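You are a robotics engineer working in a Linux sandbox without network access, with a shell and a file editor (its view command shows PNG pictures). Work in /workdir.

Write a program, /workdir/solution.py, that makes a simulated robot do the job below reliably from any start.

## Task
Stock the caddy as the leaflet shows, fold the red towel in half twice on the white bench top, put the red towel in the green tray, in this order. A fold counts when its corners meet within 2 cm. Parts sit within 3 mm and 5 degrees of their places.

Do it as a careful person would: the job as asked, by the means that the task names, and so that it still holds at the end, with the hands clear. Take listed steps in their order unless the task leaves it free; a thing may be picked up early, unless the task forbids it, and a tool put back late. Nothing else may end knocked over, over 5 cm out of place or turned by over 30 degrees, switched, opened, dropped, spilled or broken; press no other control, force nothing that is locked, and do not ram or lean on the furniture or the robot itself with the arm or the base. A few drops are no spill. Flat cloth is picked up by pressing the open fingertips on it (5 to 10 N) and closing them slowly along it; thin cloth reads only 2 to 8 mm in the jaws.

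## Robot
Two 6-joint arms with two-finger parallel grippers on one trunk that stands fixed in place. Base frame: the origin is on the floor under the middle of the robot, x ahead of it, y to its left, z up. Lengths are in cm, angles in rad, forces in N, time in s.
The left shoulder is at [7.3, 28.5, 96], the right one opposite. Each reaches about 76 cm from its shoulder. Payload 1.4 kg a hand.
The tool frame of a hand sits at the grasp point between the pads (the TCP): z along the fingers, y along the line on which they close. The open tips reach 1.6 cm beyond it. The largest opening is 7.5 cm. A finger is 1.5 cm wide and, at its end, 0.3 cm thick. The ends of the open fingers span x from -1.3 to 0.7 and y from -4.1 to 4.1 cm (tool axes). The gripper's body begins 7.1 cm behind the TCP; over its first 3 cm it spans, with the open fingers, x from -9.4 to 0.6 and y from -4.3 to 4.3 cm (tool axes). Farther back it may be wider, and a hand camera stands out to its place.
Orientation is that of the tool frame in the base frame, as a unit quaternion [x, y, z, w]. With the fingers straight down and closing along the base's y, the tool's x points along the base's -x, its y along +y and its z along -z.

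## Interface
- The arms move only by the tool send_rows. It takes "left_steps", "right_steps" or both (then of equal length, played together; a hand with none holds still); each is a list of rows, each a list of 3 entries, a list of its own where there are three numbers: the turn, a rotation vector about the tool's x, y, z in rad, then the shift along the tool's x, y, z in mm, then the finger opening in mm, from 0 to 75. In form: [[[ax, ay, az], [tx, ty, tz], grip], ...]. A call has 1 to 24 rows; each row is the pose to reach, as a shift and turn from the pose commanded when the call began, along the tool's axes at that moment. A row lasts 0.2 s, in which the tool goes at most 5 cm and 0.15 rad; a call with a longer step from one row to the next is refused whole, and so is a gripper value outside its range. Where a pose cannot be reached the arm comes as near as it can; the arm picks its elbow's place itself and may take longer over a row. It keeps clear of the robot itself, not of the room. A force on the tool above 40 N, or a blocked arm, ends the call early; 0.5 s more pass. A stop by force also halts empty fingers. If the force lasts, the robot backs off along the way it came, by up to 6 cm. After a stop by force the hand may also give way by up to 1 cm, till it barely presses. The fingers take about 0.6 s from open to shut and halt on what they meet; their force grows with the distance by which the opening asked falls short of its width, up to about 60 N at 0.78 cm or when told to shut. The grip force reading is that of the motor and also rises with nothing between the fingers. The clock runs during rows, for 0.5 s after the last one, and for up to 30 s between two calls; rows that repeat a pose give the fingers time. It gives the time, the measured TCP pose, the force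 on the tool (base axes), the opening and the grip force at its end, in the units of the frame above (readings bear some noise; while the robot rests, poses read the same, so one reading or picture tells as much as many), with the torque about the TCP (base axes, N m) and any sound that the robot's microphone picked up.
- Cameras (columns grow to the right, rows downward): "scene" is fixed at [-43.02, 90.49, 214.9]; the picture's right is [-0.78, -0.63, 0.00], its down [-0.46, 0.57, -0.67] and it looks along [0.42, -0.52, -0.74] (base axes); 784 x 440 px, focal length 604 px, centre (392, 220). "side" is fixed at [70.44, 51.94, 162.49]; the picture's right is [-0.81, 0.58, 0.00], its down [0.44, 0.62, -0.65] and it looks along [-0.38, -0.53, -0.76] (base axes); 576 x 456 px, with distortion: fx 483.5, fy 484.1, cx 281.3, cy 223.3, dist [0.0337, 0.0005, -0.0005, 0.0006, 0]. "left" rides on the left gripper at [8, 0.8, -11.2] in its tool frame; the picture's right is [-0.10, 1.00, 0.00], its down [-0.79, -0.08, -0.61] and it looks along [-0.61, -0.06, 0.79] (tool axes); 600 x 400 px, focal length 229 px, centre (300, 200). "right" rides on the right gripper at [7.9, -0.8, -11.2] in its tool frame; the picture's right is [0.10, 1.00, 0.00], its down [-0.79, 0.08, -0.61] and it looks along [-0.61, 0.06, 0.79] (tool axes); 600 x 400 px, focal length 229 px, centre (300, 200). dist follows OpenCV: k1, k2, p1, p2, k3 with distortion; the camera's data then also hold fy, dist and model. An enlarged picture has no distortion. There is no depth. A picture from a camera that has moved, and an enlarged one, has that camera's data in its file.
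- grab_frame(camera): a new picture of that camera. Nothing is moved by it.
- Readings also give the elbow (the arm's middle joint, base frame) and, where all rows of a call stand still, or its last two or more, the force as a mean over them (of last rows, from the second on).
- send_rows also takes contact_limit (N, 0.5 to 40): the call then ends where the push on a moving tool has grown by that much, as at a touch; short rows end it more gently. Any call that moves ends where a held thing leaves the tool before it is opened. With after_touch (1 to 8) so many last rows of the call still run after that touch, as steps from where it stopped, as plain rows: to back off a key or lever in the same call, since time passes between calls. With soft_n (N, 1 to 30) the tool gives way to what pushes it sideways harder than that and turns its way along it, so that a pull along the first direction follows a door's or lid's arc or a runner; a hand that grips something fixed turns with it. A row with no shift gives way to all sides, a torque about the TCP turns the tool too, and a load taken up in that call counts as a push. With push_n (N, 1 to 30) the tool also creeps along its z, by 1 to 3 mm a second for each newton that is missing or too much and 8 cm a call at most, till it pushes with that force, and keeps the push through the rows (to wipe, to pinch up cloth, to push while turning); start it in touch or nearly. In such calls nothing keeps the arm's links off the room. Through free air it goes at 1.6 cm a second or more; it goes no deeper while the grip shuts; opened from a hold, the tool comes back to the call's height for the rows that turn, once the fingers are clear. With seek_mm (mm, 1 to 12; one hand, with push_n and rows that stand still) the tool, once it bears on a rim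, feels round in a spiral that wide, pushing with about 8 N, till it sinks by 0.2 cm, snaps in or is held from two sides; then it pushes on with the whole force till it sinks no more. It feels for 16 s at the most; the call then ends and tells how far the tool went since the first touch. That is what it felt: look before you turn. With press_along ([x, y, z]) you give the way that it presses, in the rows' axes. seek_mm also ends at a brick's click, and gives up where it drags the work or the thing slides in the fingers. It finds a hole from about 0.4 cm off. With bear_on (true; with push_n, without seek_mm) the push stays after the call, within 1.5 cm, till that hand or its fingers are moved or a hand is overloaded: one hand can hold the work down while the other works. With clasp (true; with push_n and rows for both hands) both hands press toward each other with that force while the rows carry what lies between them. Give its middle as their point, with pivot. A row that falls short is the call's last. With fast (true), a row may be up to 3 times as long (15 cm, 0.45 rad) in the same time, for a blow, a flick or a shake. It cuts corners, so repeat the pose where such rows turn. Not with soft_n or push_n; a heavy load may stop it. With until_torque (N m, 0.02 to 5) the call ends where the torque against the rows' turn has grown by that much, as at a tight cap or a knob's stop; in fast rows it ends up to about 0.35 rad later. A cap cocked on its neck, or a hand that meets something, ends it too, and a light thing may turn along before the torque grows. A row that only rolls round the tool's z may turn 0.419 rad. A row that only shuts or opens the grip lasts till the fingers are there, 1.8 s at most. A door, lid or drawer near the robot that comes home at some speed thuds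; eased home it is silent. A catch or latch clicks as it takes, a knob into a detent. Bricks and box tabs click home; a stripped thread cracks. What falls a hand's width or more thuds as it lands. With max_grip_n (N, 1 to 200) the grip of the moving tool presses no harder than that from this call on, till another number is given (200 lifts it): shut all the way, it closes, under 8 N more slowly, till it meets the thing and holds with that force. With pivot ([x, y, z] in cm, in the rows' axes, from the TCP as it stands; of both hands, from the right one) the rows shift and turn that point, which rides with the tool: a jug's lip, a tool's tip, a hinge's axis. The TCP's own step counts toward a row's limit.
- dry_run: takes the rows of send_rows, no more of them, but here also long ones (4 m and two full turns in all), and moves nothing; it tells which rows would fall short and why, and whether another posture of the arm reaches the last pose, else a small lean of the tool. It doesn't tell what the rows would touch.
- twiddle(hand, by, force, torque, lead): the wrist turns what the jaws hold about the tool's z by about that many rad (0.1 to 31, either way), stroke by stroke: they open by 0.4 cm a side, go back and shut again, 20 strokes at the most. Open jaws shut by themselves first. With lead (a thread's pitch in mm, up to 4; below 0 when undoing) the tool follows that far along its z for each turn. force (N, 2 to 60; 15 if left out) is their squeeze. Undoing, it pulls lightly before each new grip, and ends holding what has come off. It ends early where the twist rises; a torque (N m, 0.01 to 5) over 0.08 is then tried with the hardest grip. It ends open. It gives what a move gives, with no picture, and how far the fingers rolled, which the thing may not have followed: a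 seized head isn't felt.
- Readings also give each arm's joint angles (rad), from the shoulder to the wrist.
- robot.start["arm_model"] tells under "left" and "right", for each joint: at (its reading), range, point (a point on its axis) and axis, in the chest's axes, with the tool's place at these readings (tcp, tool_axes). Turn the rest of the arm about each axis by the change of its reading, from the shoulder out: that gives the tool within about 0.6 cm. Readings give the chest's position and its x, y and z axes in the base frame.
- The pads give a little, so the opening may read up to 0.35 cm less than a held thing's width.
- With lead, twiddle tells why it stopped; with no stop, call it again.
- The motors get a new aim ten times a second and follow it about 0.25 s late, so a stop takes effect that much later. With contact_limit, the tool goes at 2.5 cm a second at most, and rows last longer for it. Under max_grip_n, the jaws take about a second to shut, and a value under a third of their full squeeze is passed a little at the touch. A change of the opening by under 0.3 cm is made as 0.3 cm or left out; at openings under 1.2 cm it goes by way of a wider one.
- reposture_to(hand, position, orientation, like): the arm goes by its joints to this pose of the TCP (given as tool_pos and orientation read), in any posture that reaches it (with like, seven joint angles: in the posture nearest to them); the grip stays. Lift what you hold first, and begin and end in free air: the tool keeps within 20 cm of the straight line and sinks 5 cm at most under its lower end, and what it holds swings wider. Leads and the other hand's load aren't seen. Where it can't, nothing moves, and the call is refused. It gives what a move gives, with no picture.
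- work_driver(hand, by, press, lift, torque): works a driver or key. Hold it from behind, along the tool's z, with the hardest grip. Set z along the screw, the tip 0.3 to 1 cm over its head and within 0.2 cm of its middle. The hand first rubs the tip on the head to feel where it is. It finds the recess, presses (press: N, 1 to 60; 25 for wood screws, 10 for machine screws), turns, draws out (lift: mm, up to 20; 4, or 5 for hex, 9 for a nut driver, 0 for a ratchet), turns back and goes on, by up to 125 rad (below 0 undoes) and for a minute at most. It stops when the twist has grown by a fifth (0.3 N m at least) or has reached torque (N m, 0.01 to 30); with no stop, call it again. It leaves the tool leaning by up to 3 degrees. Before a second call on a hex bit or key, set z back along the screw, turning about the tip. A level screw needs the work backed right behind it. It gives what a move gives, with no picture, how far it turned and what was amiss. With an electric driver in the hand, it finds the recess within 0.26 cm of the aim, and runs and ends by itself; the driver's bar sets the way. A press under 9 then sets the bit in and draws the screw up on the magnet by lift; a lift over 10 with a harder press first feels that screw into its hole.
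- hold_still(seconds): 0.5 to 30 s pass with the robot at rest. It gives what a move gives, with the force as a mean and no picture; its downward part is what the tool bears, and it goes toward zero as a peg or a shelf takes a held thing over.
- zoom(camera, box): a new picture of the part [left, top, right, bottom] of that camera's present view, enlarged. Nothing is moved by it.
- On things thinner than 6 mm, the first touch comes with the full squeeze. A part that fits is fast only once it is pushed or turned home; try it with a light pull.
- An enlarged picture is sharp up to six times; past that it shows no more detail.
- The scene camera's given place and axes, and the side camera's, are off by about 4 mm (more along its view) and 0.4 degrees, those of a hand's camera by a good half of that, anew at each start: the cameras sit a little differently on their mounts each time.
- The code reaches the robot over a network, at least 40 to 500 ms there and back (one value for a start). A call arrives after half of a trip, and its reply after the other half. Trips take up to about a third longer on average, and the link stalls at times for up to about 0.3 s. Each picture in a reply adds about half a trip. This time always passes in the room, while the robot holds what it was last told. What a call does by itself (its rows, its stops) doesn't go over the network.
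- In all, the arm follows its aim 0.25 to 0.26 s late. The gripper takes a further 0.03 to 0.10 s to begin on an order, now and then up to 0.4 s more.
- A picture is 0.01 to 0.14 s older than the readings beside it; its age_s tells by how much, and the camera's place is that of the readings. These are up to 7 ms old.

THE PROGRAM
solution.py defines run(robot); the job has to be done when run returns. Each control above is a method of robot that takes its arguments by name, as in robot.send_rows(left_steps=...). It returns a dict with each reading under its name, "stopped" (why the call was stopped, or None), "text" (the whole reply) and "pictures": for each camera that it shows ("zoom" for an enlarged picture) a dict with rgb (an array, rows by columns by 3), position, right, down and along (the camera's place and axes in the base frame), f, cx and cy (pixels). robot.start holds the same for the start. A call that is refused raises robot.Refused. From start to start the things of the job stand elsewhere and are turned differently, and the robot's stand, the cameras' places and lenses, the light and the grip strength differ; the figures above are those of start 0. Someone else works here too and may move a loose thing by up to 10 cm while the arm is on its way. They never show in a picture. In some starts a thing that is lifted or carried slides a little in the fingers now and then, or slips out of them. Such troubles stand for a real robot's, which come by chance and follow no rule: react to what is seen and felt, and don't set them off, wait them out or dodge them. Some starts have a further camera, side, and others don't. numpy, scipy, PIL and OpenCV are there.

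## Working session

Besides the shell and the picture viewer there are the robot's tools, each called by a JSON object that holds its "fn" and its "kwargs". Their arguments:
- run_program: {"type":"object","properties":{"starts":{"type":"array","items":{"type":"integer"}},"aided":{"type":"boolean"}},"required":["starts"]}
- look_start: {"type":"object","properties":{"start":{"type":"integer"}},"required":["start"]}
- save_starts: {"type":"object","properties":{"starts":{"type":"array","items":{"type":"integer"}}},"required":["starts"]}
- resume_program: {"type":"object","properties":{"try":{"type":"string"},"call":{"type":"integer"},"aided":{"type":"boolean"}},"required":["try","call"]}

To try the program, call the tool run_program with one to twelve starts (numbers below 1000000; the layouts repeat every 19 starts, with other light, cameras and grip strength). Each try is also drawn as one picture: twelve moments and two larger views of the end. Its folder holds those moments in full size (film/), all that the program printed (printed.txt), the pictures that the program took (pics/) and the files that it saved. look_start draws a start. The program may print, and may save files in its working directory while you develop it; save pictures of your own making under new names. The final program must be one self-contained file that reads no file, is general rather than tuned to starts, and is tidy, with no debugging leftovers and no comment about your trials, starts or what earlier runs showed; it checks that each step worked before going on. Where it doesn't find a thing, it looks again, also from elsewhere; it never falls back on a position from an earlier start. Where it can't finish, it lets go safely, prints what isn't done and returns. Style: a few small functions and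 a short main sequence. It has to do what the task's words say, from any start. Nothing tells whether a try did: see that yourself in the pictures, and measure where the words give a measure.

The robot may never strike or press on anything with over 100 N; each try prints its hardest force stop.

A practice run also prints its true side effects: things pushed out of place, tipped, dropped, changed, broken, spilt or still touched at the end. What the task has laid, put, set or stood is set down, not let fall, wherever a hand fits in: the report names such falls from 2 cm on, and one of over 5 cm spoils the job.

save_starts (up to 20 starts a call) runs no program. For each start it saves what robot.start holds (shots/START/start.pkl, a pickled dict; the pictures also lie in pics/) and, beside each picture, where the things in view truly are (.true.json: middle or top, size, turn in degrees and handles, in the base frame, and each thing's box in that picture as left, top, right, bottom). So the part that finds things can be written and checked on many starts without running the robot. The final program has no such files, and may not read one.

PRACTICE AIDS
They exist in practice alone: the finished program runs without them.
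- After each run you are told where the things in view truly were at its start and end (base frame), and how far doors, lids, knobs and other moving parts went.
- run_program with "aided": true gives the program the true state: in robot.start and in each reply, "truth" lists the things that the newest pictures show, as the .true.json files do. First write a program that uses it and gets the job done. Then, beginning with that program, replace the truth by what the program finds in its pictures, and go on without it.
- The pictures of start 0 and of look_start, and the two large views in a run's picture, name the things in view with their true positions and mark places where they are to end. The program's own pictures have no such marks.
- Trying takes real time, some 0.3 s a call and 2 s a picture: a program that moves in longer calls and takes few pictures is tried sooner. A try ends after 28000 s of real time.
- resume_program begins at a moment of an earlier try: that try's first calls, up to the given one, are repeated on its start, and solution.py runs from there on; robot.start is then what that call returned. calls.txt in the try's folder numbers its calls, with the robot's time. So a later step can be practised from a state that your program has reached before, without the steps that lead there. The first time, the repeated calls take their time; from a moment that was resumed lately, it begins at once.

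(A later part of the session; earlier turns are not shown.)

{"fn": "run_program", "kwargs": {"starts": [189,173,172,176,181,180,184,187,188,178,171,186], "aided": true}}

```text
start 189: the program ran to its end; ended at 702 s after 446 calls; force stops 0; side effects: none; picture: runs/028_start189/film.png
truly, at the start (base frame, cm): signal horn middle [35.5, -13.9, 80.2], turned 36.0 degrees; sun lotion bottle middle [28.3, -29.0, 80.0], turned -43.0 degrees; sting spray can middle [19.9, -27.6, 79.4], turned 101.0 degrees; lesson wax block middle [21.9, -47.6, 76.7], turned -13.0 degrees; lesson wax block middle [39.0, -49.3, 76.7], turned -134.0 degrees; face zinc stick middle [25.2, -20.4, 77.5], turned 116.0 degrees; face zinc stick middle [23.0, -56.3, 77.5], turned -60.0 degrees; face zinc stick middle [28.0, -41.5, 77.5], turned 35.0 degrees; face zinc stick middle [21.7, -15.3, 77.5], turned 23.0 degrees; red towel middle [34.1, 9.0, 75.9], its own corners [[22.1, 9.0, 74.3], [36.6, 13.9, 74.3], [48.4, 10.4, 76.9], [27.1, -5.4, 74.3]], 34% lying open; white bench top top [51.6, 7.0, 74.0], turned -90.0 degrees; green tray top [34.6, 43.0, 74.4], turned -90.0 degrees; lesson caddy middle [43.1, -30.5, 75.5], turned -90.0 degrees; leaflet middle [69.6, -17.5, 87.3], turned -102.0 degrees
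truly, at the end (base frame, cm): signal horn middle [49.2, -23.4, 81.0], turned 66.0 degrees; sun lotion bottle middle [49.2, -30.4, 80.8], turned -44.0 degrees; sting spray can middle [49.0, -37.5, 80.2], turned 122.0 degrees; lesson wax block middle [42.8, -25.5, 77.5], turned 90.0 degrees; lesson wax block middle [42.9, -35.6, 77.5], turned 90.0 degrees; face zinc stick middle [37.1, -22.3, 78.3], turned 106.0 degrees; face zinc stick middle [37.2, -27.7, 78.3], turned 81.0 degrees; face zinc stick middle [37.2, -33.1, 78.3], turned 135.0 degrees; face zinc stick middle [37.2, -38.5, 78.3], turned -26.0 degrees; red towel middle [34.3, 43.2, 75.6], its own corners [[25.7, 50.0, 74.7], [24.2, 50.6, 74.7], [24.0, 50.7, 75.6], [25.2, 50.5, 76.9]], 26% lying open; white bench top top [51.6, 7.0, 74.0], turned -90.0 degrees; green tray top [34.6, 43.0, 74.4], turned -90.0 degrees; green tray middle [34.6, 43.0, 76.0], turned -90.0 degrees; lesson caddy middle [43.1, -30.5, 75.5], turned -90.0 degrees
Done: the caddy is stocked and the towel lies folded in the tray.

start 173: the program ran to its end; ended at 1033 s after 685 calls; force stops 0; side effects: none; picture: runs/028_start173/film.png
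truly, at the start (base frame, cm): signal horn middle [48.0, -41.0, 80.2], turned -2.0 degrees; sun lotion bottle middle [49.1, -34.8, 80.0], turned -102.0 degrees; sting spray can middle [47.1, -13.6, 79.4], turned 85.0 degrees; lesson wax block middle [39.2, -48.1, 76.7], turned -73.0 degrees; lesson wax block middle [39.2, -31.9, 76.7], turned -6.0 degrees; face zinc stick middle [62.1, -49.0, 77.5], turned -98.0 degrees; face zinc stick middle [55.6, -39.8, 77.5], turned -78.0 degrees; face zinc stick middle [45.9, -5.2, 77.5], turned 143.0 degrees; face zinc stick middle [49.4, -23.3, 77.5], turned 12.0 degrees; red towel middle [55.2, 14.5, 75.9], its own corners [[46.8, 23.9, 74.3], [59.9, 18.4, 74.3], [68.4, 6.9, 76.8], [41.1, 3.7, 74.3]], 37% lying open; white bench top top [71.6, 12.0, 74.0], turned -90.0 degrees; green tray top [54.6, 48.0, 74.4], turned -90.0 degrees
truly, at the end (base frame, cm): signal horn middle [68.8, -18.4, 81.0], turned -12.0 degrees; sun lotion bottle middle [69.1, -25.5, 80.8], turned -52.0 degrees; sting spray can middle [69.0, -32.6, 80.2], turned 64.0 degrees; lesson wax block middle [62.8, -20.5, 77.5], turned 90.0 degrees; lesson wax block middle [62.9, -30.6, 77.5], turned -90.0 degrees; face zinc stick middle [56.9, -17.4, 78.3], turned -19.0 degrees; face zinc stick middle [57.0, -22.8, 78.3], turned 31.0 degrees; face zinc stick middle [57.0, -28.3, 78.3], turned 163.0 degrees; face zinc stick middle [57.1, -33.7, 78.3], turned 2.0 degrees; red towel middle [44.5, 13.4, 74.6], its own corners [[51.5, 34.6, 74.7], [50.7, 33.9, 74.3], [50.3, -7.7, 74.3], [51.1, -7.3, 75.2]], 51% lying open; white bench top top [71.6, 12.0, 74.0], turned -90.0 degrees; green tray top [54.8, 48.1, 74.4], turned -90.0 degrees; green tray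 middle [54.8, 48.1, 76.0], turned -90.0 degrees
Not done: putting the folded towel in the tray; the towel is not folded.

start 172: the program ran to its end; ended at 604 s after 396 calls; force stops 0; side effects: none; picture: runs/028_start172/film.png
truly, at the start (base frame, cm): signal horn middle [31.9, -45.5, 80.2], turned -39.0 degrees; sun lotion bottle middle [21.0, -13.1, 80.0], turned 42.0 degrees; sting spray can middle [34.0, -18.1, 79.4], turned -81.0 degrees; lesson wax block middle [27.1, -26.3, 76.7], turned 146.0 degrees; lesson wax block middle [41.7, -40.7, 76.7], turned 179.0 degrees; face zinc stick middle [33.5, -11.1, 77.5], turned -97.0 degrees; face zinc stick middle [28.3, -39.0, 77.5], turned -172.0 degrees; face zinc stick middle [27.7, -13.0, 77.5], turned -64.0 degrees; face zinc stick middle [35.7, -31.1, 77.5], turned -92.0 degrees; red towel middle [42.1, 13.9, 75.9], its own corners [[30.0, 15.1, 74.3], [43.8, 19.6, 74.3], [55.7, 18.1, 77.5], [38.6, -2.9, 74.3]], 35% lying open; white bench top top [56.6, 12.0, 74.0], turned -90.0 degrees; green tray top [39.6, 48.0, 74.4], turned -90.0 degrees; lesson caddy middle [48.1, -25.5, 75.5], turned -90.0 degrees; leaflet middle [77.9, -18.1, 87.3], turned -80.0 degrees
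truly, at the end (base frame, cm): signal horn middle [54.2, -18.5, 81.0], turned 51.0 degrees; sun lotion bottle middle [54.2, -25.6, 80.8], turned 32.0 degrees; sting spray can middle [54.0, -32.5, 80.2], turned -101.0 degrees; lesson wax block middle [48.0, -20.6, 77.5], turned 90.0 degrees; lesson wax block middle [47.9, -30.5, 77.5], turned 90.0 degrees; face zinc stick middle [42.2, -17.3, 78.3], turned -87.0 degrees; face zinc stick middle [42.1, -22.7, 78.3], turned -62.0 degrees; face zinc stick middle [42.1, -28.3, 78.3], turned -64.0 degrees; face zinc stick middle [42.2, -33.5, 78.3], turned -102.0 degrees; red towel middle [39.7, 48.8, 75.6], its own corners [[31.5, 56.3, 74.7], [29.4, 54.9, 74.8], [29.6, 56.0, 75.6], [29.9, 56.2, 76.2]], 26% lying open; white bench top top [56.6, 12.0, 74.0], turned -90.0 degrees; green tray top [39.6, 48.0, 74.4], turned -90.0 degrees; green tray middle [39.6, 48.0, 76.0], turned -90.0 degrees; lesson caddy middle [48.1, -25.5, 75.5], turned -90.0 degrees
Done: the caddy is stocked and the towel lies folded in the tray.

start 176: the program ran to its end; ended at 619 s after 408 calls; force stops 0; side effects: none; picture: runs/028_start176/film.png
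truly, at the start (base frame, cm): signal horn middle [38.7, -37.9, 80.2], turned -164.0 degrees; sun lotion bottle middle [38.5, -25.9, 80.0], turned 5.0 degrees; sting spray can middle [44.7, -14.1, 79.4], turned 69.0 degrees; lesson wax block middle [30.8, -43.3, 76.7], turned 36.0 degrees; lesson wax block middle [35.2, -52.4, 76.7], turned 139.0 degrees; face zinc stick middle [49.6, -49.6, 77.5], turned -108.0 degrees; face zinc stick middle [33.3, -15.6, 77.5], turned -74.0 degrees; face zinc stick middle [27.7, -24.2, 77.5], turned 27.0 degrees; face zinc stick middle [32.7, -25.5, 77.5], turned 79.0 degrees; red towel middle [43.8, 1.0, 75.9], its own corners [[32.8, 6.3, 74.3], [47.3, 5.9, 74.3], [58.4, -0.4, 76.7], [34.2, -13.5, 74.3]], 35% lying open; white bench top top [61.6, 7.0, 74.0], turned -90.0 degrees; green tray top [44.6, 43.0, 74.4], turned -90.0 degrees; lesson caddy middle [53.1, -30.5, 75.5], turned -90.0 degrees
truly, at the end (base frame, cm): signal horn middle [59.2, -23.5, 81.0], turned -95.0 degrees; sun lotion bottle middle [59.2, -30.4, 80.8], turned -5.0 degrees; sting spray can middle [59.1, -37.5, 80.2], turned 39.0 degrees; lesson wax block middle [53.0, -25.4, 77.5], turned -90.0 degrees; lesson wax block middle [52.9, -35.4, 77.5], turned 90.0 degrees; face zinc stick middle [47.2, -22.3, 78.3], turned -38.0 degrees; face zinc stick middle [47.2, -27.9, 78.3], turned -53.0 degrees; face zinc stick middle [47.2, -33.3, 78.3], turned 26.0 degrees; face zinc stick middle [47.2, -38.7, 78.3], turned 59.0 degrees; red towel middle [44.6, 43.4, 75.6], its own corners [[36.3, 50.8, 74.7], [35.3, 51.5, 75.3], [34.6, 51.3, 76.1], [35.7, 51.2, 76.6]], 26% lying open; white bench top top [61.6, 7.0, 74.0], turned -90.0 degrees; green tray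 top [44.6, 43.0, 74.4], turned -90.0 degrees; green tray middle [44.6, 43.0, 76.0], turned -90.0 degrees; lesson caddy middle [53.1, -30.5, 75.5], turned -90.0 degrees
Done: the caddy is stocked and the towel lies folded in the tray.

start 181: the program ran to its end; ended at 674 s after 427 calls; force stops 0; side effects: none; picture: runs/028_start181/film.png
truly, at the start (base frame, cm): signal horn middle [28.8, -60.0, 80.2], turned 28.0 degrees; sun lotion bottle middle [52.1, -59.4, 80.0], turned -19.0 degrees; sting spray can middle [50.1, -20.1, 79.4], turned 22.0 degrees; lesson wax block middle [38.3, -58.1, 76.7], turned 125.0 degrees; lesson wax block middle [40.2, -19.9, 76.7], turned -178.0 degrees; face zinc stick middle [39.7, -37.2, 77.5], turned -103.0 degrees; face zinc stick middle [30.4, -12.8, 77.5], turned 3.0 degrees; face zinc stick middle [37.6, -25.9, 77.5], turned 154.0 degrees; face zinc stick middle [29.7, -37.1, 77.5], turned -138.0 degrees; red towel middle [44.1, 6.2, 75.9], its own corners [[32.1, 8.4, 74.3], [46.2, 11.6, 74.3], [58.4, 8.9, 76.7], [38.8, -9.6, 74.3]], 34% lying open; white bench top top [61.6, 2.0, 74.0], turned -90.0 degrees; green tray top [44.6, 38.0, 74.4], turned -90.0 degrees; lesson caddy middle [53.1, -35.5, 75.5], turned -90.0 degrees; green tray middle [44.6, 38.0, 76.0], turned -90.0 degrees
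truly, at the end (base frame, cm): signal horn middle [59.2, -28.6, 81.0], turned 38.0 degrees; sun lotion bottle middle [59.1, -35.5, 80.8], turned -18.0 degrees; sting spray can middle [59.2, -42.6, 80.2], turned 2.0 degrees; lesson wax block middle [52.9, -30.4, 77.5], turned -90.0 degrees; lesson wax block middle [52.9, -40.5, 77.5], turned 91.0 degrees; face zinc stick middle [47.2, -27.3, 78.3], turned -43.0 degrees; face zinc stick middle [47.1, -32.7, 78.3], turned 13.0 degrees; face zinc stick middle [47.2, -38.3, 78.3], turned 74.0 degrees; face zinc stick middle [47.2, -43.7, 78.3], turned -118.0 degrees; red towel middle [44.1, 37.4, 75.6], its own corners [[35.4, 43.8, 74.7], [34.7, 44.7, 75.2], [33.7, 45.2, 76.1], [35.2, 45.2, 76.6]], 26% lying open; white bench top top [61.6, 2.0, 74.0], turned -90.0 degrees; green tray top [44.6, 38.0, 74.4], turned -90.0 degrees; green tray middle [44.6, 38.0, 76.0], turned -90.0 degrees; lesson caddy middle [53.1, -35.5, 75.5], turned -90.0 degrees
Done: the caddy is stocked and the towel lies folded in the tray.

start 180: the program ran to its end; ended at 731 s after 518 calls; force stops 0; side effects: none; picture: runs/028_start180/film.png
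truly, at the start (base frame, cm): signal horn middle [38.7, -54.1, 80.2], turned -73.0 degrees; sun lotion bottle middle [44.3, -31.6, 80.0], turned -82.0 degrees; sting spray can middle [50.0, -12.8, 79.4], turned 165.0 degrees; lesson wax block middle [41.9, -38.0, 76.7], turned 168.0 degrees; lesson wax block middle [31.9, -51.6, 76.7], turned 93.0 degrees; face zinc stick middle [36.2, -12.0, 77.5], turned -86.0 degrees; face zinc stick middle [34.7, -39.4, 77.5], turned 97.0 degrees; face zinc stick middle [35.2, -21.0, 77.5], turned -105.0 degrees; face zinc stick middle [44.3, -44.9, 77.5], turned 17.0 degrees; red towel middle [56.5, 1.9, 75.9], its own corners [[45.3, 7.5, 74.3], [59.9, 6.4, 74.3], [71.1, -0.8, 76.7], [46.1, -11.1, 74.9]], 34% lying open; white bench top top [66.6, 7.0, 74.0], turned -90.0 degrees; green tray top [49.6, 43.0, 74.4], turned -90.0 degrees
truly, at the end (base frame, cm): signal horn middle [64.2, -23.5, 81.0], turned -83.0 degrees; sun lotion bottle middle [64.2, -30.4, 80.8], turned -82.0 degrees; sting spray can middle [64.0, -37.4, 80.2], turned 136.0 degrees; lesson wax block middle [58.0, -25.5, 77.5], turned -90.0 degrees; lesson wax block middle [57.9, -35.4, 77.5], turned 90.0 degrees; face zinc stick middle [52.2, -22.4, 78.3], turned -66.0 degrees; face zinc stick middle [52.0, -27.9, 78.3], turned 167.0 degrees; face zinc stick middle [52.2, -33.1, 78.3], turned -75.0 degrees; face zinc stick middle [52.1, -38.5, 78.3], turned 27.0 degrees; red towel middle [49.2, 43.0, 75.6], its own corners [[40.7, 49.6, 74.7], [39.4, 50.3, 75.0], [39.1, 51.1, 76.0], [40.1, 51.1, 76.6]], 27% lying open; white bench top top [66.6, 7.0, 74.0], turned -90.0 degrees; green tray top [49.6, 43.0, 74.4], turned -90.0 degrees; green tray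 middle [49.6, 43.0, 76.0], turned -90.0 degrees; lesson caddy middle [58.1, -30.5, 75.5], turned -90.0 degrees
Done: the caddy is stocked and the towel lies folded in the tray.

start 184: the program ran to its end; ended at 515 s after 402 calls; force stops 0; side effects: none; picture: runs/028_start184/film.png
truly, at the start (base frame, cm): signal horn middle [28.4, -21.9, 80.2], turned 80.0 degrees; sun lotion bottle middle [40.6, -50.0, 80.0], turned 112.0 degrees; sting spray can middle [23.3, -49.1, 79.4], turned 105.0 degrees; lesson wax block middle [32.1, -54.2, 76.7], turned -138.0 degrees; lesson wax block middle [33.5, -30.5, 76.7], turned -112.0 degrees; face zinc stick middle [34.5, -19.9, 77.5], turned -171.0 degrees; face zinc stick middle [34.4, -43.9, 77.5], turned -170.0 degrees; face zinc stick middle [49.9, -11.2, 77.5], turned 149.0 degrees; face zinc stick middle [33.0, -13.4, 77.5], turned -106.0 degrees; red towel middle [43.4, 8.2, 75.9], its own corners [[35.5, 17.6, 74.3], [48.5, 12.0, 74.4], [56.2, 0.2, 77.5], [28.7, -2.1, 74.3]], 37% lying open; white bench top top [56.6, 7.0, 74.0], turned -90.0 degrees; green tray top [39.6, 43.0, 74.4], turned -90.0 degrees; lesson caddy middle [48.1, -30.5, 75.5], turned -90.0 degrees; leaflet middle [75.2, -34.3, 87.3], turned -96.0 degrees
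truly, at the end (base frame, cm): signal horn middle [54.2, -23.4, 81.0], turned 87.0 degrees; sun lotion bottle middle [54.2, -30.5, 80.8], turned 131.0 degrees; sting spray can middle [54.2, -37.5, 80.2], turned 178.0 degrees; lesson wax block middle [47.8, -25.5, 77.5], turned 90.0 degrees; lesson wax block middle [47.8, -35.6, 77.5], turned 90.0 degrees; face zinc stick middle [42.1, -22.4, 78.3], turned -141.0 degrees; face zinc stick middle [42.2, -27.9, 78.3], turned -90.0 degrees; face zinc stick middle [42.2, -33.1, 78.3], turned 179.0 degrees; face zinc stick middle [42.2, -38.7, 78.3], turned -146.0 degrees; red towel middle [38.9, 43.2, 75.6], its own corners [[30.2, 49.7, 74.7], [29.0, 50.2, 75.0], [28.5, 50.1, 76.0], [29.2, 50.4, 76.8]], 26% lying open; white bench top top [56.6, 7.0, 74.0], turned -90.0 degrees; green tray top [39.6, 43.0, 74.4], turned -90.0 degrees; green tray middle [39.6, 43.0, 76.0], turned -90.0 degrees; lesson caddy middle [48.1, -30.5, 75.5], turned -90.0 degrees
Done: the caddy is stocked and the towel lies folded in the tray.

start 187: the program ran to its end; ended at 546 s after 411 calls; force stops 0; side effects: none; picture: runs/028_start187/film.png
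truly, at the start (base frame, cm): signal horn middle [51.3, -45.5, 80.2], turned 0.0 degrees; sun lotion bottle middle [32.7, -38.0, 80.0], turned -171.0 degrees; sting spray can middle [26.2, -16.4, 79.4], turned 91.0 degrees; lesson wax block middle [27.7, -54.2, 76.7], turned 116.0 degrees; lesson wax block middle [43.6, -16.1, 76.7], turned -176.0 degrees; face zinc stick middle [27.1, -33.9, 77.5], turned -180.0 degrees; face zinc stick middle [35.8, -52.7, 77.5], turned -111.0 degrees; face zinc stick middle [41.2, -47.2, 77.5], turned -166.0 degrees; face zinc stick middle [33.7, -16.4, 77.5], turned 13.0 degrees; red towel middle [36.2, 9.1, 75.9], its own corners [[24.1, 11.3, 74.3], [38.2, 14.6, 74.3], [50.6, 11.7, 76.8], [30.8, -6.9, 74.3]], 35% lying open; white bench top top [56.6, 7.0, 74.0], turned -90.0 degrees; green tray top [39.6, 43.0, 74.4], turned -90.0 degrees; lesson caddy middle [48.1, -30.5, 75.5], turned -90.0 degrees
truly, at the end (base frame, cm): signal horn middle [54.2, -23.5, 81.0], turned 80.0 degrees; sun lotion bottle middle [54.2, -30.5, 80.8], turned -151.0 degrees; sting spray can middle [54.2, -37.4, 80.2], turned 31.0 degrees; lesson wax block middle [47.8, -25.6, 77.5], turned -90.0 degrees; lesson wax block middle [48.0, -35.4, 77.5], turned 90.0 degrees; face zinc stick middle [42.2, -22.3, 78.3], turned -81.0 degrees; face zinc stick middle [42.1, -27.7, 78.3], turned -21.0 degrees; face zinc stick middle [42.2, -33.3, 78.3], turned 154.0 degrees; face zinc stick middle [42.2, -38.5, 78.3], turned -28.0 degrees; red towel middle [38.7, 42.9, 75.6], its own corners [[30.3, 50.2, 74.7], [29.0, 50.9, 75.3], [29.1, 50.6, 76.2], [30.0, 50.7, 76.7]], 26% lying open; white bench top top [56.6, 7.0, 74.0], turned -90.0 degrees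; green tray top [39.6, 43.0, 74.4], turned -90.0 degrees; green tray middle [39.6, 43.0, 76.0], turned -90.0 degrees; lesson caddy middle [48.1, -30.5, 75.5], turned -90.0 degrees
Done: the caddy is stocked and the towel lies folded in the tray.

start 188: the program ran to its end; ended at 752 s after 534 calls; force stops 0; side effects: none; picture: runs/028_start188/film.png
truly, at the start (base frame, cm): signal horn middle [35.2, -17.7, 80.2], turned -174.0 degrees; sun lotion bottle middle [38.5, -33.1, 80.0], turned 54.0 degrees; sting spray can middle [29.7, -41.1, 79.4], turned 66.0 degrees; lesson wax block middle [31.2, -61.4, 76.7], turned -56.0 degrees; lesson wax block middle [38.1, -50.7, 76.7], turned -170.0 degrees; face zinc stick middle [31.3, -31.1, 77.5], turned 13.0 degrees; face zinc stick middle [38.9, -59.4, 77.5], turned -51.0 degrees; face zinc stick middle [41.7, -17.2, 77.5], turned -68.0 degrees; face zinc stick middle [29.2, -18.4, 77.5], turned 169.0 degrees; red towel middle [43.0, -0.4, 76.0], its own corners [[32.6, 4.9, 74.3], [47.3, 4.3, 74.3], [57.7, -2.6, 75.5], [33.1, -12.4, 74.3]], 34% lying open; white bench top top [61.6, 2.0, 74.0], turned -90.0 degrees; green tray top [44.6, 38.0, 74.4], turned -90.0 degrees; lesson caddy middle [53.1, -35.5, 75.5], turned -90.0 degrees
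truly, at the end (base frame, cm): signal horn middle [59.2, -28.6, 81.0], turned -134.0 degrees; sun lotion bottle middle [59.1, -35.5, 80.8], turned 54.0 degrees; sting spray can middle [59.2, -42.4, 80.2], turned 97.0 degrees; lesson wax block middle [52.9, -30.6, 77.5], turned -90.0 degrees; lesson wax block middle [52.9, -40.4, 77.5], turned 90.0 degrees; face zinc stick middle [47.1, -27.3, 78.3], turned 62.0 degrees; face zinc stick middle [47.2, -32.7, 78.3], turned 29.0 degrees; face zinc stick middle [47.2, -38.1, 78.3], turned -158.0 degrees; face zinc stick middle [47.2, -43.5, 78.3], turned 109.0 degrees; red towel middle [38.9, -4.5, 75.2], its own corners [[46.1, 5.7, 74.8], [45.3, 5.1, 74.3], [45.7, 4.6, 76.6], [46.0, 5.7, 75.4]], 26% lying open; white bench top top [61.6, 2.0, 74.0], turned -90.0 degrees; green tray top [44.6, 38.0, 74.4], turned -90.0 degrees; green tray middle [44.6, 38.0, 76.0], turned -90.0 degrees; lesson caddy middle [53.1, -35.5, 75.5], turned -90.0 degrees
Not done: putting the folded towel in the tray; the towel is not folded.

start 178: the program ran to its end; ended at 632 s after 379 calls; force stops 0; side effects: none; picture: runs/028_start178/film.png
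truly, at the start (base frame, cm): signal horn middle [27.5, -32.1, 80.2], turned -82.0 degrees; sun lotion bottle middle [25.0, -56.0, 80.0], turned 168.0 degrees; sting spray can middle [32.9, -12.7, 79.4], turned 54.0 degrees; lesson wax block middle [43.5, -47.1, 76.7], turned 180.0 degrees; lesson wax block middle [29.0, -45.0, 76.7], turned -90.0 degrees; face zinc stick middle [38.2, -56.7, 77.5], turned -64.0 degrees; face zinc stick middle [42.7, -10.5, 77.5], turned 8.0 degrees; face zinc stick middle [32.9, -36.7, 77.5], turned -6.0 degrees; face zinc stick middle [34.0, -31.5, 77.5], turned -72.0 degrees; red towel middle [37.6, 8.1, 75.9], its own corners [[25.4, 10.2, 74.3], [39.5, 13.5, 74.3], [51.8, 11.1, 76.9], [32.7, -7.9, 74.3]], 35% lying open; white bench top top [56.6, 7.0, 74.0], turned -90.0 degrees; green tray top [39.6, 43.0, 74.4], turned -90.0 degrees; lesson caddy middle [48.1, -30.5, 75.5], turned -90.0 degrees
truly, at the end (base frame, cm): signal horn middle [54.1, -23.4, 81.0], turned -61.0 degrees; sun lotion bottle middle [54.2, -30.5, 80.8], turned -102.0 degrees; sting spray can middle [54.2, -37.5, 80.2], turned 13.0 degrees; lesson wax block middle [47.9, -25.4, 77.5], turned 90.0 degrees; lesson wax block middle [48.0, -35.4, 77.5], turned -90.0 degrees; face zinc stick middle [42.2, -22.3, 78.3], turned 86.0 degrees; face zinc stick middle [42.1, -27.7, 78.3], turned 37.0 degrees; face zinc stick middle [42.2, -33.1, 78.3], turned 54.0 degrees; face zinc stick middle [42.2, -38.6, 78.3], turned -122.0 degrees; red towel middle [38.7, 43.7, 75.6], its own corners [[30.4, 51.0, 74.7], [28.1, 49.6, 74.8], [28.4, 50.5, 75.7], [28.5, 51.0, 76.3]], 26% lying open; white bench top top [56.6, 7.0, 74.0], turned -90.0 degrees; green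 tray top [39.6, 43.0, 74.4], turned -90.0 degrees; green tray middle [39.6, 43.0, 76.0], turned -90.0 degrees; lesson caddy middle [48.1, -30.5, 75.5], turned -90.0 degrees
Done: the caddy is stocked and the towel lies folded in the tray.

start 171: the program ran to its end; ended at 604 s after 446 calls; force stops 0; side effects: none; picture: runs/028_start171/film.png
truly, at the start (base frame, cm): signal horn middle [30.0, -32.8, 80.2], turned 179.0 degrees; sun lotion bottle middle [25.6, -50.3, 80.0], turned -160.0 degrees; sting spray can middle [26.9, -41.4, 79.4], turned -7.0 degrees; lesson wax block middle [27.7, -61.5, 76.7], turned -65.0 degrees; lesson wax block middle [34.0, -41.8, 76.7], turned 98.0 degrees; face zinc stick middle [46.4, -61.5, 77.5], turned 45.0 degrees; face zinc stick middle [42.3, -55.6, 77.5], turned -101.0 degrees; face zinc stick middle [32.7, -23.3, 77.5], turned 30.0 degrees; face zinc stick middle [28.1, -11.9, 77.5], turned -30.0 degrees; red towel middle [45.8, -2.7, 75.9], its own corners [[34.5, 2.8, 74.3], [49.3, 1.8, 74.3], [60.0, -5.5, 77.5], [35.0, -15.9, 74.3]], 35% lying open; white bench top top [56.6, -3.0, 74.0], turned -90.0 degrees; green tray top [39.6, 33.0, 74.4], turned -90.0 degrees; green tray middle [39.6, 33.0, 76.0], turned -90.0 degrees; lesson caddy middle [48.1, -40.5, 75.5], turned -90.0 degrees
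truly, at the end (base frame, cm): signal horn middle [54.2, -33.4, 81.0], turned -111.0 degrees; sun lotion bottle middle [54.2, -40.5, 80.8], turned -128.0 degrees; sting spray can middle [54.2, -47.6, 80.2], turned 43.0 degrees; lesson wax block middle [47.9, -35.6, 77.5], turned -90.0 degrees; lesson wax block middle [48.0, -45.4, 77.5], turned 90.0 degrees; face zinc stick middle [42.2, -32.3, 78.3], turned 135.0 degrees; face zinc stick middle [42.1, -37.9, 78.3], turned -141.0 degrees; face zinc stick middle [42.2, -43.3, 78.3], turned -49.0 degrees; face zinc stick middle [42.2, -48.5, 78.3], turned -100.0 degrees; red towel middle [38.7, 33.4, 75.7], its own corners [[29.6, 40.0, 74.7], [29.1, 40.5, 75.3], [28.3, 40.5, 76.1], [29.1, 40.5, 76.5]], 26% lying open; white bench top top [56.6, -3.0, 74.0], turned -90.0 degrees; green tray top [39.6, 33.0, 74.4], turned -90.0 degrees; green tray middle [39.6, 33.0, 76.0], turned -90.0 degrees; lesson caddy middle [48.1, -40.5, 75.5], turned -90.0 degrees
Done: the caddy is stocked and the towel lies folded in the tray.

start 186: the program ran to its end; ended at 590 s after 423 calls; force stops 0; side effects: none; picture: runs/028_start186/film.png
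truly, at the start (base frame, cm): signal horn middle [57.0, -63.2, 80.2], turned -17.0 degrees; sun lotion bottle middle [35.2, -32.7, 80.0], turned -14.0 degrees; sting spray can middle [35.6, -14.5, 79.4], turned 152.0 degrees; lesson wax block middle [36.3, -60.8, 76.7], turned 34.0 degrees; lesson wax block middle [36.0, -50.8, 76.7], turned 144.0 degrees; face zinc stick middle [39.8, -26.4, 77.5], turned 78.0 degrees; face zinc stick middle [45.7, -47.6, 77.5], turned -92.0 degrees; face zinc stick middle [54.3, -21.0, 77.5], turned 85.0 degrees; face zinc stick middle [38.8, -39.4, 77.5], turned 140.0 degrees; red towel middle [53.0, 1.1, 75.9], its own corners [[43.6, 9.2, 74.3], [57.8, 4.8, 74.5], [66.7, -5.2, 76.5], [40.0, -9.5, 74.3]], 36% lying open; white bench top top [66.6, -3.0, 74.0], turned -90.0 degrees; green tray top [49.6, 33.0, 74.4], turned -90.0 degrees
truly, at the end (base frame, cm): signal horn middle [64.0, -33.4, 81.0], turned -26.0 degrees; sun lotion bottle middle [64.2, -40.4, 80.8], turned -23.0 degrees; sting spray can middle [64.2, -47.4, 80.2], turned 102.0 degrees; lesson wax block middle [57.9, -35.5, 77.5], turned -90.0 degrees; lesson wax block middle [57.9, -45.4, 77.5], turned 90.0 degrees; face zinc stick middle [52.0, -32.3, 78.3], turned 118.0 degrees; face zinc stick middle [52.0, -37.7, 78.3], turned -22.0 degrees; face zinc stick middle [52.2, -43.2, 78.3], turned 6.0 degrees; face zinc stick middle [52.2, -48.5, 78.3], turned 140.0 degrees; red towel middle [49.9, 33.1, 75.6], its own corners [[42.6, 40.1, 74.7], [40.4, 39.4, 74.7], [39.3, 40.8, 75.1], [39.0, 40.5, 75.6]], 26% lying open; white bench top top [66.6, -3.0, 74.0], turned -90.0 degrees; green tray top [49.6, 33.0, 74.4], turned -90.0 degrees; green tray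 middle [49.6, 33.0, 76.0], turned -90.0 degrees; lesson caddy middle [58.1, -40.5, 75.5], turned -90.0 degrees
Done: the caddy is stocked and the towel lies folded in the tray.
```

```bash
cd /workdir; for d in runs/028_*; do echo "== $d"; grep -E "\] (layout|F1|F2|R |END|FAIL|STOP|> )" $d/log.txt | sed -E 's/^\[[^]]*\] //; s/ w [0-9.]+ [0-9.]+ .*//; s/F1 \{.*\}/F1/; s/layout ([0-9]+) .*grip.: ([0-9.]+).*skew.: ([0-9]+).*/L\1 grip \2 skew \3/' | cut -c1-120 | awk '/^> /{printf "%s ", $2; next}{print}'; done
```

```text
== runs/028_start171
L0 grip 7.3 skew 10
STOP stopped in row 4 (right hand): the held thing left the tool; the commanded pose is now the measured one
spread STOP stopped in row 4 (right hand): the held thing left the tool; the commanded pose is now the measured one
FAIL spread the fingers hold no cloth
spread STOP stopped in row 4 (right hand): the held thing left the tool; the commanded pose is now the measured one
FAIL spread the fingers hold no cloth
spread STOP stopped in row 5 (left hand): the held thing left the tool; the commanded pose is now the measured one
fold_open F1 [ 0.5 -0.1  1. ] [0.1 0.3 0.6]
fold_strip F2 1.1 (-0.3 -0.1 0.3) (0.2 -0.1 1.1) (0.1 0.7 1.9) (0.0 -0.4 2.4) dT [0.1 0.2]
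lay_in_tray END 1.4 (0.6 -0.4 0.7) (0.1 0.1 1.3) (-0.7 0.1 2.1) (0.1 0.1 2.5) K [-10.64   7.33]
== runs/028_start172
L1 grip 7.3 skew 10
spread fold_open F1 [-1.3  1.   1. ] [0.8 1.1 0.1]
fold_strip F2 1.6 (0.5 -0.7 0.3) (-0.5 0.4 0.9) (0.2 0.5 1.8) (-0.2 -0.1 2.3) dT [0.   0.35]
lay_in_tray END 2.5 (1.4 0.4 0.7) (-0.7 -0.9 0.8) (-0.5 0.2 1.6) (-0.2 0.4 2.2) K [-9.45  7.88]
== runs/028_start173
L2 grip 6 skew 14
spread STOP stopped in row 6 (right hand): the held thing left the tool; the commanded pose is now the measured one
FAIL spread stopped in row 6 (right hand): the held thing left the tool; the commanded pose is now the measured one
spread FAIL spread the way is blocked
STOP stopped in row 8 (left hand): the arm was blocked; the commanded pose is now the measured one
spread spread spread spread fold_open F1 [-0.8 -0.7 -0.4] [-0.8 -0.4 -0.9]
== runs/028_start176
L5 grip 7.3 skew 14
spread STOP stopped in row 4 (right hand): the held thing left the tool; the commanded pose is now the measured one
FAIL spread the fingers hold no cloth
spread fold_open F1 [0.7 0.3 1. ] [0.8 0.6 0. ]
fold_strip F2 1.4 (-0.2 -0.5 0.3) (0.5 -0.1 1.1) (-0.0 0.9 1.8) (-0.4 -0.4 2.2) dT [-0.4   0.55]
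lay_in_tray END 1.8 (0.8 -0.4 0.7) (-0.2 0.3 1.3) (-0.9 0.1 2.1) (0.2 -0.0 2.6) K [-9.    8.27]
== runs/028_start178
L7 grip 6 skew 14
spread STOP stopped in row 4 (right hand): the held thing left the tool; the commanded pose is now the measured one
FAIL spread the fingers hold no cloth
spread fold_open F1 [-1.2  1.5  1. ] [-0.2  1.3  0.6]
fold_strip F2 2.0 (0.6 -1.3 0.3) (-0.5 0.2 0.9) (-0.0 0.6 1.6) (-0.0 0.4 2.1) dT [-0.1   1.05]
lay_in_tray END 2.7 (1.6 0.5 0.7) (-0.8 -0.9 0.8) (-0.5 -0.0 1.7) (-0.3 0.5 2.3) K [-10.71   7.55]
== runs/028_start180
L9 grip 6 skew 14
spread STOP stopped in row 4 (right hand): the held thing left the tool; the commanded pose is now the measured one
FAIL spread the fingers hold no cloth
spread fold_open F1 [0.6 0.4 1. ] [0.5 0.5 0.3]
fold_strip F2 1.6 (-0.5 -0.5 0.3) (0.1 -0.1 1.0) (0.4 0.8 1.9) (0.1 -0.3 2.2) dT [0.5  0.55]
lay_in_tray END 2.2 (0.9 -0.9 0.7) (-0.4 -0.2 1.0) (-0.7 0.6 2.0) (0.3 0.6 2.6) K [-9.78  7.52]
== runs/028_start181
L10 grip 6 skew 10
spread STOP stopped in row 4 (right hand): the held thing left the tool; the commanded pose is now the measured one
FAIL spread the fingers hold no cloth
spread STOP stopped in row 5 (left hand): the held thing left the tool; the commanded pose is now the measured one
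fold_open F1 [ 0.6 -0.1  1. ] [0.6 0.4 0.2]
fold_strip F2 1.5 (-0.7 -0.0 0.3) (0.0 -0.0 1.0) (0.6 0.7 2.0) (0.1 -0.6 2.4) dT [0.7  0.05]
lay_in_tray END 2.2 (0.7 -0.9 0.7) (-0.0 -0.0 1.2) (-1.1 0.5 2.1) (0.4 0.5 2.6) K [-9.93  6.68]
== runs/028_start184
L13 grip 7.3 skew 10
STOP stopped in row 4 (right hand): the held thing left the tool; the commanded pose is now the measured one
spread fold_open F1 [0.4 0.7 1. ] [0.6 0.6 0.4]
fold_strip F2 1.2 (-0.2 -0.5 0.3) (0.3 0.2 1.0) (0.1 0.7 2.0) (-0.3 -0.4 2.5) dT [-0.15  0.3 ]
lay_in_tray END 1.7 (1.0 -0.4 0.7) (-0.2 0.1 1.0) (-0.7 0.0 2.0) (-0.0 0.3 2.8) K [-10.34   7.12]
== runs/028_start186
L15 grip 7.3 skew 14
spread STOP stopped in row 4 (right hand): the held thing left the tool; the commanded pose is now the measured one
FAIL spread the fingers hold no cloth
spread STOP stopped in row 2 (left hand): the held thing left the tool; the commanded pose is now the measured one
fold_open F1 [-1.8  1.4  1. ] [0.8 1.5 0.1]
fold_strip F2 2.7 (0.9 -1.5 0.3) (-0.8 -0.1 0.6) (0.3 0.8 1.6) (-0.3 0.9 2.0) dT [-0.06  1.65]
lay_in_tray END 3.6 (2.3 -0.1 0.7) (0.1 -0.8 0.7) (-1.0 0.6 1.1) (-1.3 0.3 1.6) K [-9.45  7.09]
== runs/028_start187
L16 grip 7.3 skew 14
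spread STOP stopped in row 4 (right hand): the held thing left the tool; the commanded pose is now the measured one
FAIL spread the fingers hold no cloth
spread fold_open F1 [0.9 0.3 0.9] [0.6 0.6 0.4]
fold_strip F2 1.2 (-0.2 -0.2 0.3) (0.7 0.1 1.1) (-0.0 0.4 1.9) (-0.4 -0.3 2.5) dT [-0.45  0.1 ]
lay_in_tray END 1.5 (0.7 -0.4 0.7) (-0.6 0.3 1.3) (-0.5 0.0 2.2) (0.4 0.1 2.7) K [-9.84  7.7 ]
== runs/028_start188
L17 grip 6 skew 10
spread STOP stopped in row 17 (right hand): the held thing left the tool; the commanded pose is now the measured one
FAIL spread stopped in row 17 (right hand): the held thing left the tool; the commanded pose is now the measured one
spread FAIL spread the fingers hold no cloth
spread STOP stopped in row 4 (left hand): the held thing left the tool; the commanded pose is now the measured one
spread spread fold_open F1 [-0.8 -0.6 -0.6] [ 0.3 -0.8 -1. ]
fold_strip F2 1.2 (0.3 0.4 0.8) (-0.5 -0.2 0.3) (-0.1 -0.7 2.6) (0.2 0.4 1.4) dT [ 0.15 -0.25]
== runs/028_start189
L18 grip 6 skew 10
spread STOP stopped in row 4 (right hand): the held thing left the tool; the commanded pose is now the measured one
spread spread fold_open F1 [0.9 0.5 0.4] [0.9 0.3 0.5]
fold_strip F2 1.6 (-0.4 -0.3 0.3) (0.4 0.2 0.8) (0.3 0.8 1.6) (-0.4 -0.7 2.6) dT [-0.05  0.1 ]
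lay_in_tray END 1.8 (0.9 -0.4 0.7) (-0.6 0.1 0.7) (-0.8 0.2 1.6) (0.4 0.1 2.9) K [-9.99  7.35]
```

```bash
cd /workdir; for s in 171 176 180 184; do echo == $s; awk '/> spread/{p=1} p{print} /> fold_open/{exit}' runs/028_start$s/log.txt | sed -E 's/^\[[^]]*\] //' | grep -v carried | cut -c1-190 | head -24; done; cat dev/q30.py | head -30
```

```text
== 171
> spread
  prepinch w 7.5 3.87 35.6 3.0 74.3 | 50.4 2.0 74.3 | 61.1 -5.3 77.5 | 36.1 -15.7 74.3 0.35 79.5 tips [ 37.8 -14.3  80. ]
  aim [4] (3, array([1.52, 1.39]))
  press right 0.8/0 | 0.6/5 | 0.6/9 | 0.6/12
STOP stopped in row 4 (right hand): the held thing left the tool; the commanded pose is now the measured one
FAIL spread the fingers hold no cloth w 7.5 0.0 35.6 3.0 74.3 | 50.4 2.0 74.3 | 61.4 -6.7 77.3 | 35.3 -16.2 74.3 0.36 79.5 tips [ 37.4 -14.5  76.6]
SEE area 457 [23.76 27.96] yaw 0.0 [49.56 -4.54] True flat False [20.3, 26.5] far [5.56 1.88] [-0.29 -2.03]
> spread
  prepinch w 7.5 3.69 35.6 3.0 74.3 | 50.4 2.0 74.3 | 61.4 -6.7 77.3 | 35.3 -16.2 74.3 0.36 79.5 tips [ 37.1 -14.5  80. ]
  aim [4] (3, array([1.47, 1.5 ]))
  press right 0.9/3 | 0.6/5 | 0.6/10 | 0.5/13 | 0.5/17
STOP stopped in row 4 (right hand): the held thing left the tool; the commanded pose is now the measured one
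FAIL spread the fingers hold no cloth w 7.5 0.0 35.6 3.0 74.3 | 50.4 2.0 74.3 | 61.5 -9.2 76.5 | 34.3 -17.0 74.3 0.38 79.5 tips [ 36.7 -14.7  76.1]
SEE area 478 [24.69 28.5 ] yaw -4.1 [49.17 -5.51] True flat False [20.3, 29.7] far [5.38 2.24] [1.59 0.47]
> spread
  prepinch w 7.5 3.66 35.6 3.0 74.3 | 50.4 2.0 74.3 | 61.5 -9.2 76.5 | 34.3 -17.0 74.3 0.38 79.5 tips [ 35.8 -14.8  80.1]
  aim [4] (3, array([1.41, 1.48]))
  press right 0.9/1 | 0.6/7 | 0.6/10 | 0.5/14
  pinched w 7.5 0.33 35.6 3.0 74.3 | 50.4 2.0 74.3 | 61.1 -10.6 76.5 | 33.5 -16.8 76.4 0.37 79.5 tips [ 35.4 -15.6  76.6]
  prepinch w 3.7 0.33 35.6 3.0 74.3 | 50.4 1.9 74.3 | 60.8 -14.6 74.3 | 34.5 -24.5 81.2 0.41 81.2 tips [36.8  1.9 80.4] [ 36.3 -23.4  81.3]
  aim [23] (0, array([ 0.8 , -0.88]))
  press left 1.1/0 | 0.2/4 | -0.1/5 | -0.1/9 | -0.1/14
STOP stopped in row 5 (left hand): the held thing left the tool; the commanded pose is now the measured one
  press left 1.7/3 | 0.8/4 | 0.2/3 | -0.0/2 | -0.1/8 | -0.1/12
== 176
> spread
  prepinch w 7.49 3.71 32.1 6.4 74.3 | 46.6 6.0 74.3 | 57.7 -0.4 76.8 | 33.4 -13.4 74.3 0.35 79.8 tips [ 34.9 -11.7  79.9]
  aim [4] (3, array([1.3 , 1.62]))
  press right 0.9/1 | 0.1/1 | 0.0/6 | -0.0/8 | -0.1/12
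STOP stopped in row 4 (right hand): the held thing left the tool; the commanded pose is now the measured one
FAIL spread the fingers hold no cloth w 7.49 0.04 32.1 6.4 74.3 | 46.6 6.0 74.3 | 57.8 -1.7 76.6 | 32.8 -14.0 74.3 0.35 79.7 tips [ 34.5 -12.1  76.2]
SEE area 444 [23.92 26.84] yaw 2.1 [45.95 -1.35] True flat False [19.7, 24.7] far [5.47 1.66] [-1.61 -3.55]
> spread
  prepinch w 7.49 3.67 32.1 6.4 74.3 | 46.6 6.0 74.3 | 57.8 -1.7 76.6 | 32.8 -14.0 74.3 0.35 79.7 tips [ 34.6 -12.3  80.3]
  aim [5] (3, array([1.41, 1.56]))
  press right 0.9/0 | 0.1/3 | 0.0/6 | -0.0/9 | -0.1/14
  pinched w 7.49 0.35 32.1 6.3 74.3 | 46.6 6.0 74.3 | 57.8 -3.4 76.8 | 32.7 -14.5 76.1 0.35 79.7 tips [ 34.1 -12.6  76.1]
  prepinch w 3.71 0.35 32.1 6.4 74.3 | 46.6 6.0 74.4 | 57.9 -8.8 74.3 | 33.9 -22.0 80.9 0.38 81.3 tips [33.6  5.9 80.5] [ 35.4 -20.1  81. ]
  aim [22] (0, array([ 1.14, -1.  ]))
  press left 1.3/1 | 0.3/1 | 0.0/4 | 0.0/10 | -0.1/15
  pinched w 0.47 0.35 31.7 6.5 76.5 | 46.6 5.9 74.4 | 57.9 -8.8 74.3 | 33.9 -22.0 80.9 0.38 81.3 tips [33.1  5.7 76.3] [ 35.3 -20.1  81. ]
<spread w 3.04 3.0 26.8 26.5 74.5 | 55.9 26.5 74.7 | 55.3 -15.3 74.3 | 25.9 -13.9 74.3 0.97 75.1 tips [25.5 25.  96.4] [ 25.7 -12.   96. ]
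SEE area 1185 [30.24 41.91] yaw 88.4 [41.66  6.21] True flat True [28.9, 29.1] far [0.09 0.23] [-0.13  0.37]
> fold_open
== 180
> spread
  prepinch w 7.49 3.67 45.5 7.5 74.3 | 60.1 6.4 74.3 | 71.3 -0.8 76.7 | 46.1 -11.3 74.3 0.34 79.5 tips [47.7 -9.7 80.3]
  aim [4] (3, array([1.47, 1.44]))
  press right 0.8/0 | 0.4/3 | 0.3/5 | 0.3/7 | 0.2/9
STOP stopped in row 4 (right hand): the held thing left the tool; the commanded pose is now the measured one
FAIL spread the fingers hold no cloth w 7.49 0.0 45.5 7.5 74.3 | 60.1 6.4 74.3 | 71.3 -1.7 76.7 | 45.6 -11.8 74.3 0.35 79.5 tips [ 47.3 -10.1  75.4]
SEE area 442 [23.62 27.44] yaw 1.8 [59.24  0.02] True flat False [20.0, 27.7] far [5.3  1.91] [ 0.7  -1.03]
> spread
  prepinch w 7.49 3.71 45.5 7.5 74.3 | 60.1 6.4 74.3 | 71.3 -1.7 76.7 | 45.6 -11.8 74.3 0.35 79.5 tips [ 47.4 -10.1  80.2]
  aim [4] (3, array([1.41, 1.47]))
  press right 1.0/1 | 0.4/2 | 0.3/4 | 0.2/6 | 0.2/9
  pinched w 7.49 0.45 45.5 7.4 74.3 | 60.1 6.4 74.3 | 71.1 -4.0 76.7 | 45.1 -12.0 76.2 0.35 79.5 tips [ 46.7 -10.4  75.8]
  prepinch w 3.71 0.45 45.5 7.4 74.3 | 60.1 6.4 74.3 | 71.2 -9.0 74.3 | 46.3 -20.1 81.7 0.4 81.7 tips [46.6  6.4 80.3] [ 48.  -18.9  81.2]
  aim [22] (0, array([ 0.96, -1.04]))
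  press left 1.2/1 | 0.3/2 | -0.0/5 | -0.0/6 | -0.1/10
  pinched w 0.45 0.45 45.0 7.6 76.3 | 60.1 6.3 74.3 | 71.2 -9.1 74.3 | 46.3 -20.2 81.7 0.4 81.7 tips [46.4  6.5 76. ] [ 48.  -18.9  81.2]
<spread w 2.97 3.01 31.0 25.8 75.4 | 60.1 27.0 74.8 | 59.3 -14.8 74.3 | 30.5 -13.5 74.4 0.96 75.4 tips [30.2 25.  96.2] [ 30.5 -12.1  96.3]
SEE area 1155 [30.2 41.8] yaw 88.5 [45.78  6.85] True flat True [28.4, 28.7] far [-0.37  0.16] [-0.42  0.44]
> fold_open
== 184
> spread
  prepinch w 7.51 3.65 34.5 17.6 74.3 | 47.5 12.0 74.4 | 55.2 0.2 77.5 | 27.7 -2.1 74.3 0.37 79.5 tips [29.8 -0.9 80.2]
  aim [4] (3, array([1.9 , 0.93]))
  press right 0.8/1 | 0.4/5 | 0.4/7 | 0.3/10 | 0.2/15
  pinched w 7.51 0.32 34.5 17.6 74.3 | 47.5 12.0 74.4 | 54.7 -1.9 77.0 | 27.0 -2.3 75.8 0.36 79.5 tips [29.2 -1.4 76.1]
  prepinch w 3.71 0.32 34.5 17.7 74.3 | 47.5 12.0 74.5 | 53.3 -6.9 74.3 | 25.7 -9.4 80.9 0.41 81.1 tips [34.9 15.9 80.2] [28.  -8.6 81.2]
  aim [23] (0, array([ 0.1 , -1.45]))
  press left 1.2/-0 | 0.3/3 | -0.0/11
  pinched w 0.38 0.32 33.5 17.1 77.8 | 47.5 12.0 74.5 | 53.3 -6.9 74.3 | 25.7 -9.5 80.9 0.41 81.1 tips [34.2 16.4 77.6] [28.  -8.7 81.2]
<spread w 3.04 2.99 27.0 25.7 74.5 | 56.4 26.1 74.7 | 54.9 -15.7 74.3 | 25.8 -13.9 74.3 0.96 75.2 tips [25.9 24.7 96.4] [ 25.8 -12.2  96.2]
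SEE area 1167 [30.83 41.62] yaw 86.6 [41.88  6.18] True flat True [28.4, 29.5] far [-0.11 -0.05] [-0.01  0.35]
> fold_open
import glob,re,sys,numpy as np
def nums(s): return [float(x) for x in re.findall(r'-?\d+\.?\d*',s)]
n=0
for d in sorted(sum([glob.glob(f'/workdir/runs/{r}_*') for r in sys.argv[1].split(',')],[])):
    try: L=[re.sub(r'^\[[^]]*\] ','',l.rstrip()) for l in open(d+'/log.txt')]
    except: continue
    I=[i for i,l in enumerate(L) if l.startswith('> spread')]
    out=[]
    for i in I[:1] if len(sys.argv)>2 else I:
        j=next((k for k in range(i+1,len(L)) if L[k].startswith(('<spread','FAIL spread'))),len(L)-1)
        S=L[i:j+1];see=next((l for l in L[j:] if l.startswith('SEE')),'')
        car=[l for l in S if l.startswith('  carried')]
        aims=[nums(l.split('(',1)[1])[:3] for l in S if l.startswith('  aim') and '(' in l]
        w=nums(car[1].split(' w ')[1])[:2] if len(car)>1 else None
        sp=''
        if len(car)>2:
            t=nums(car[2].split('tips')[1]);c=np.array(nums(car[2].split(' w ')[1])[2:14]).reshape(4,3);sp='span %.1f'%(t[1]-t[4])
        m=re.search(r'flat (\w+) (\[.*?\])',see)
        out.append(f"{[(int(a[0]),round(float(np.hypot(*a[1:])),1)) for a in aims]} w{w} {sp} {'OK' if S[-1].startswith('<') else S[-1][12:45]} {m.group(1)[0]+m.group(2) if m else ''}")
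    for o in out: print(d[14:17],d.split('start')[1],int(d.split('start')[1])%19,o)
```

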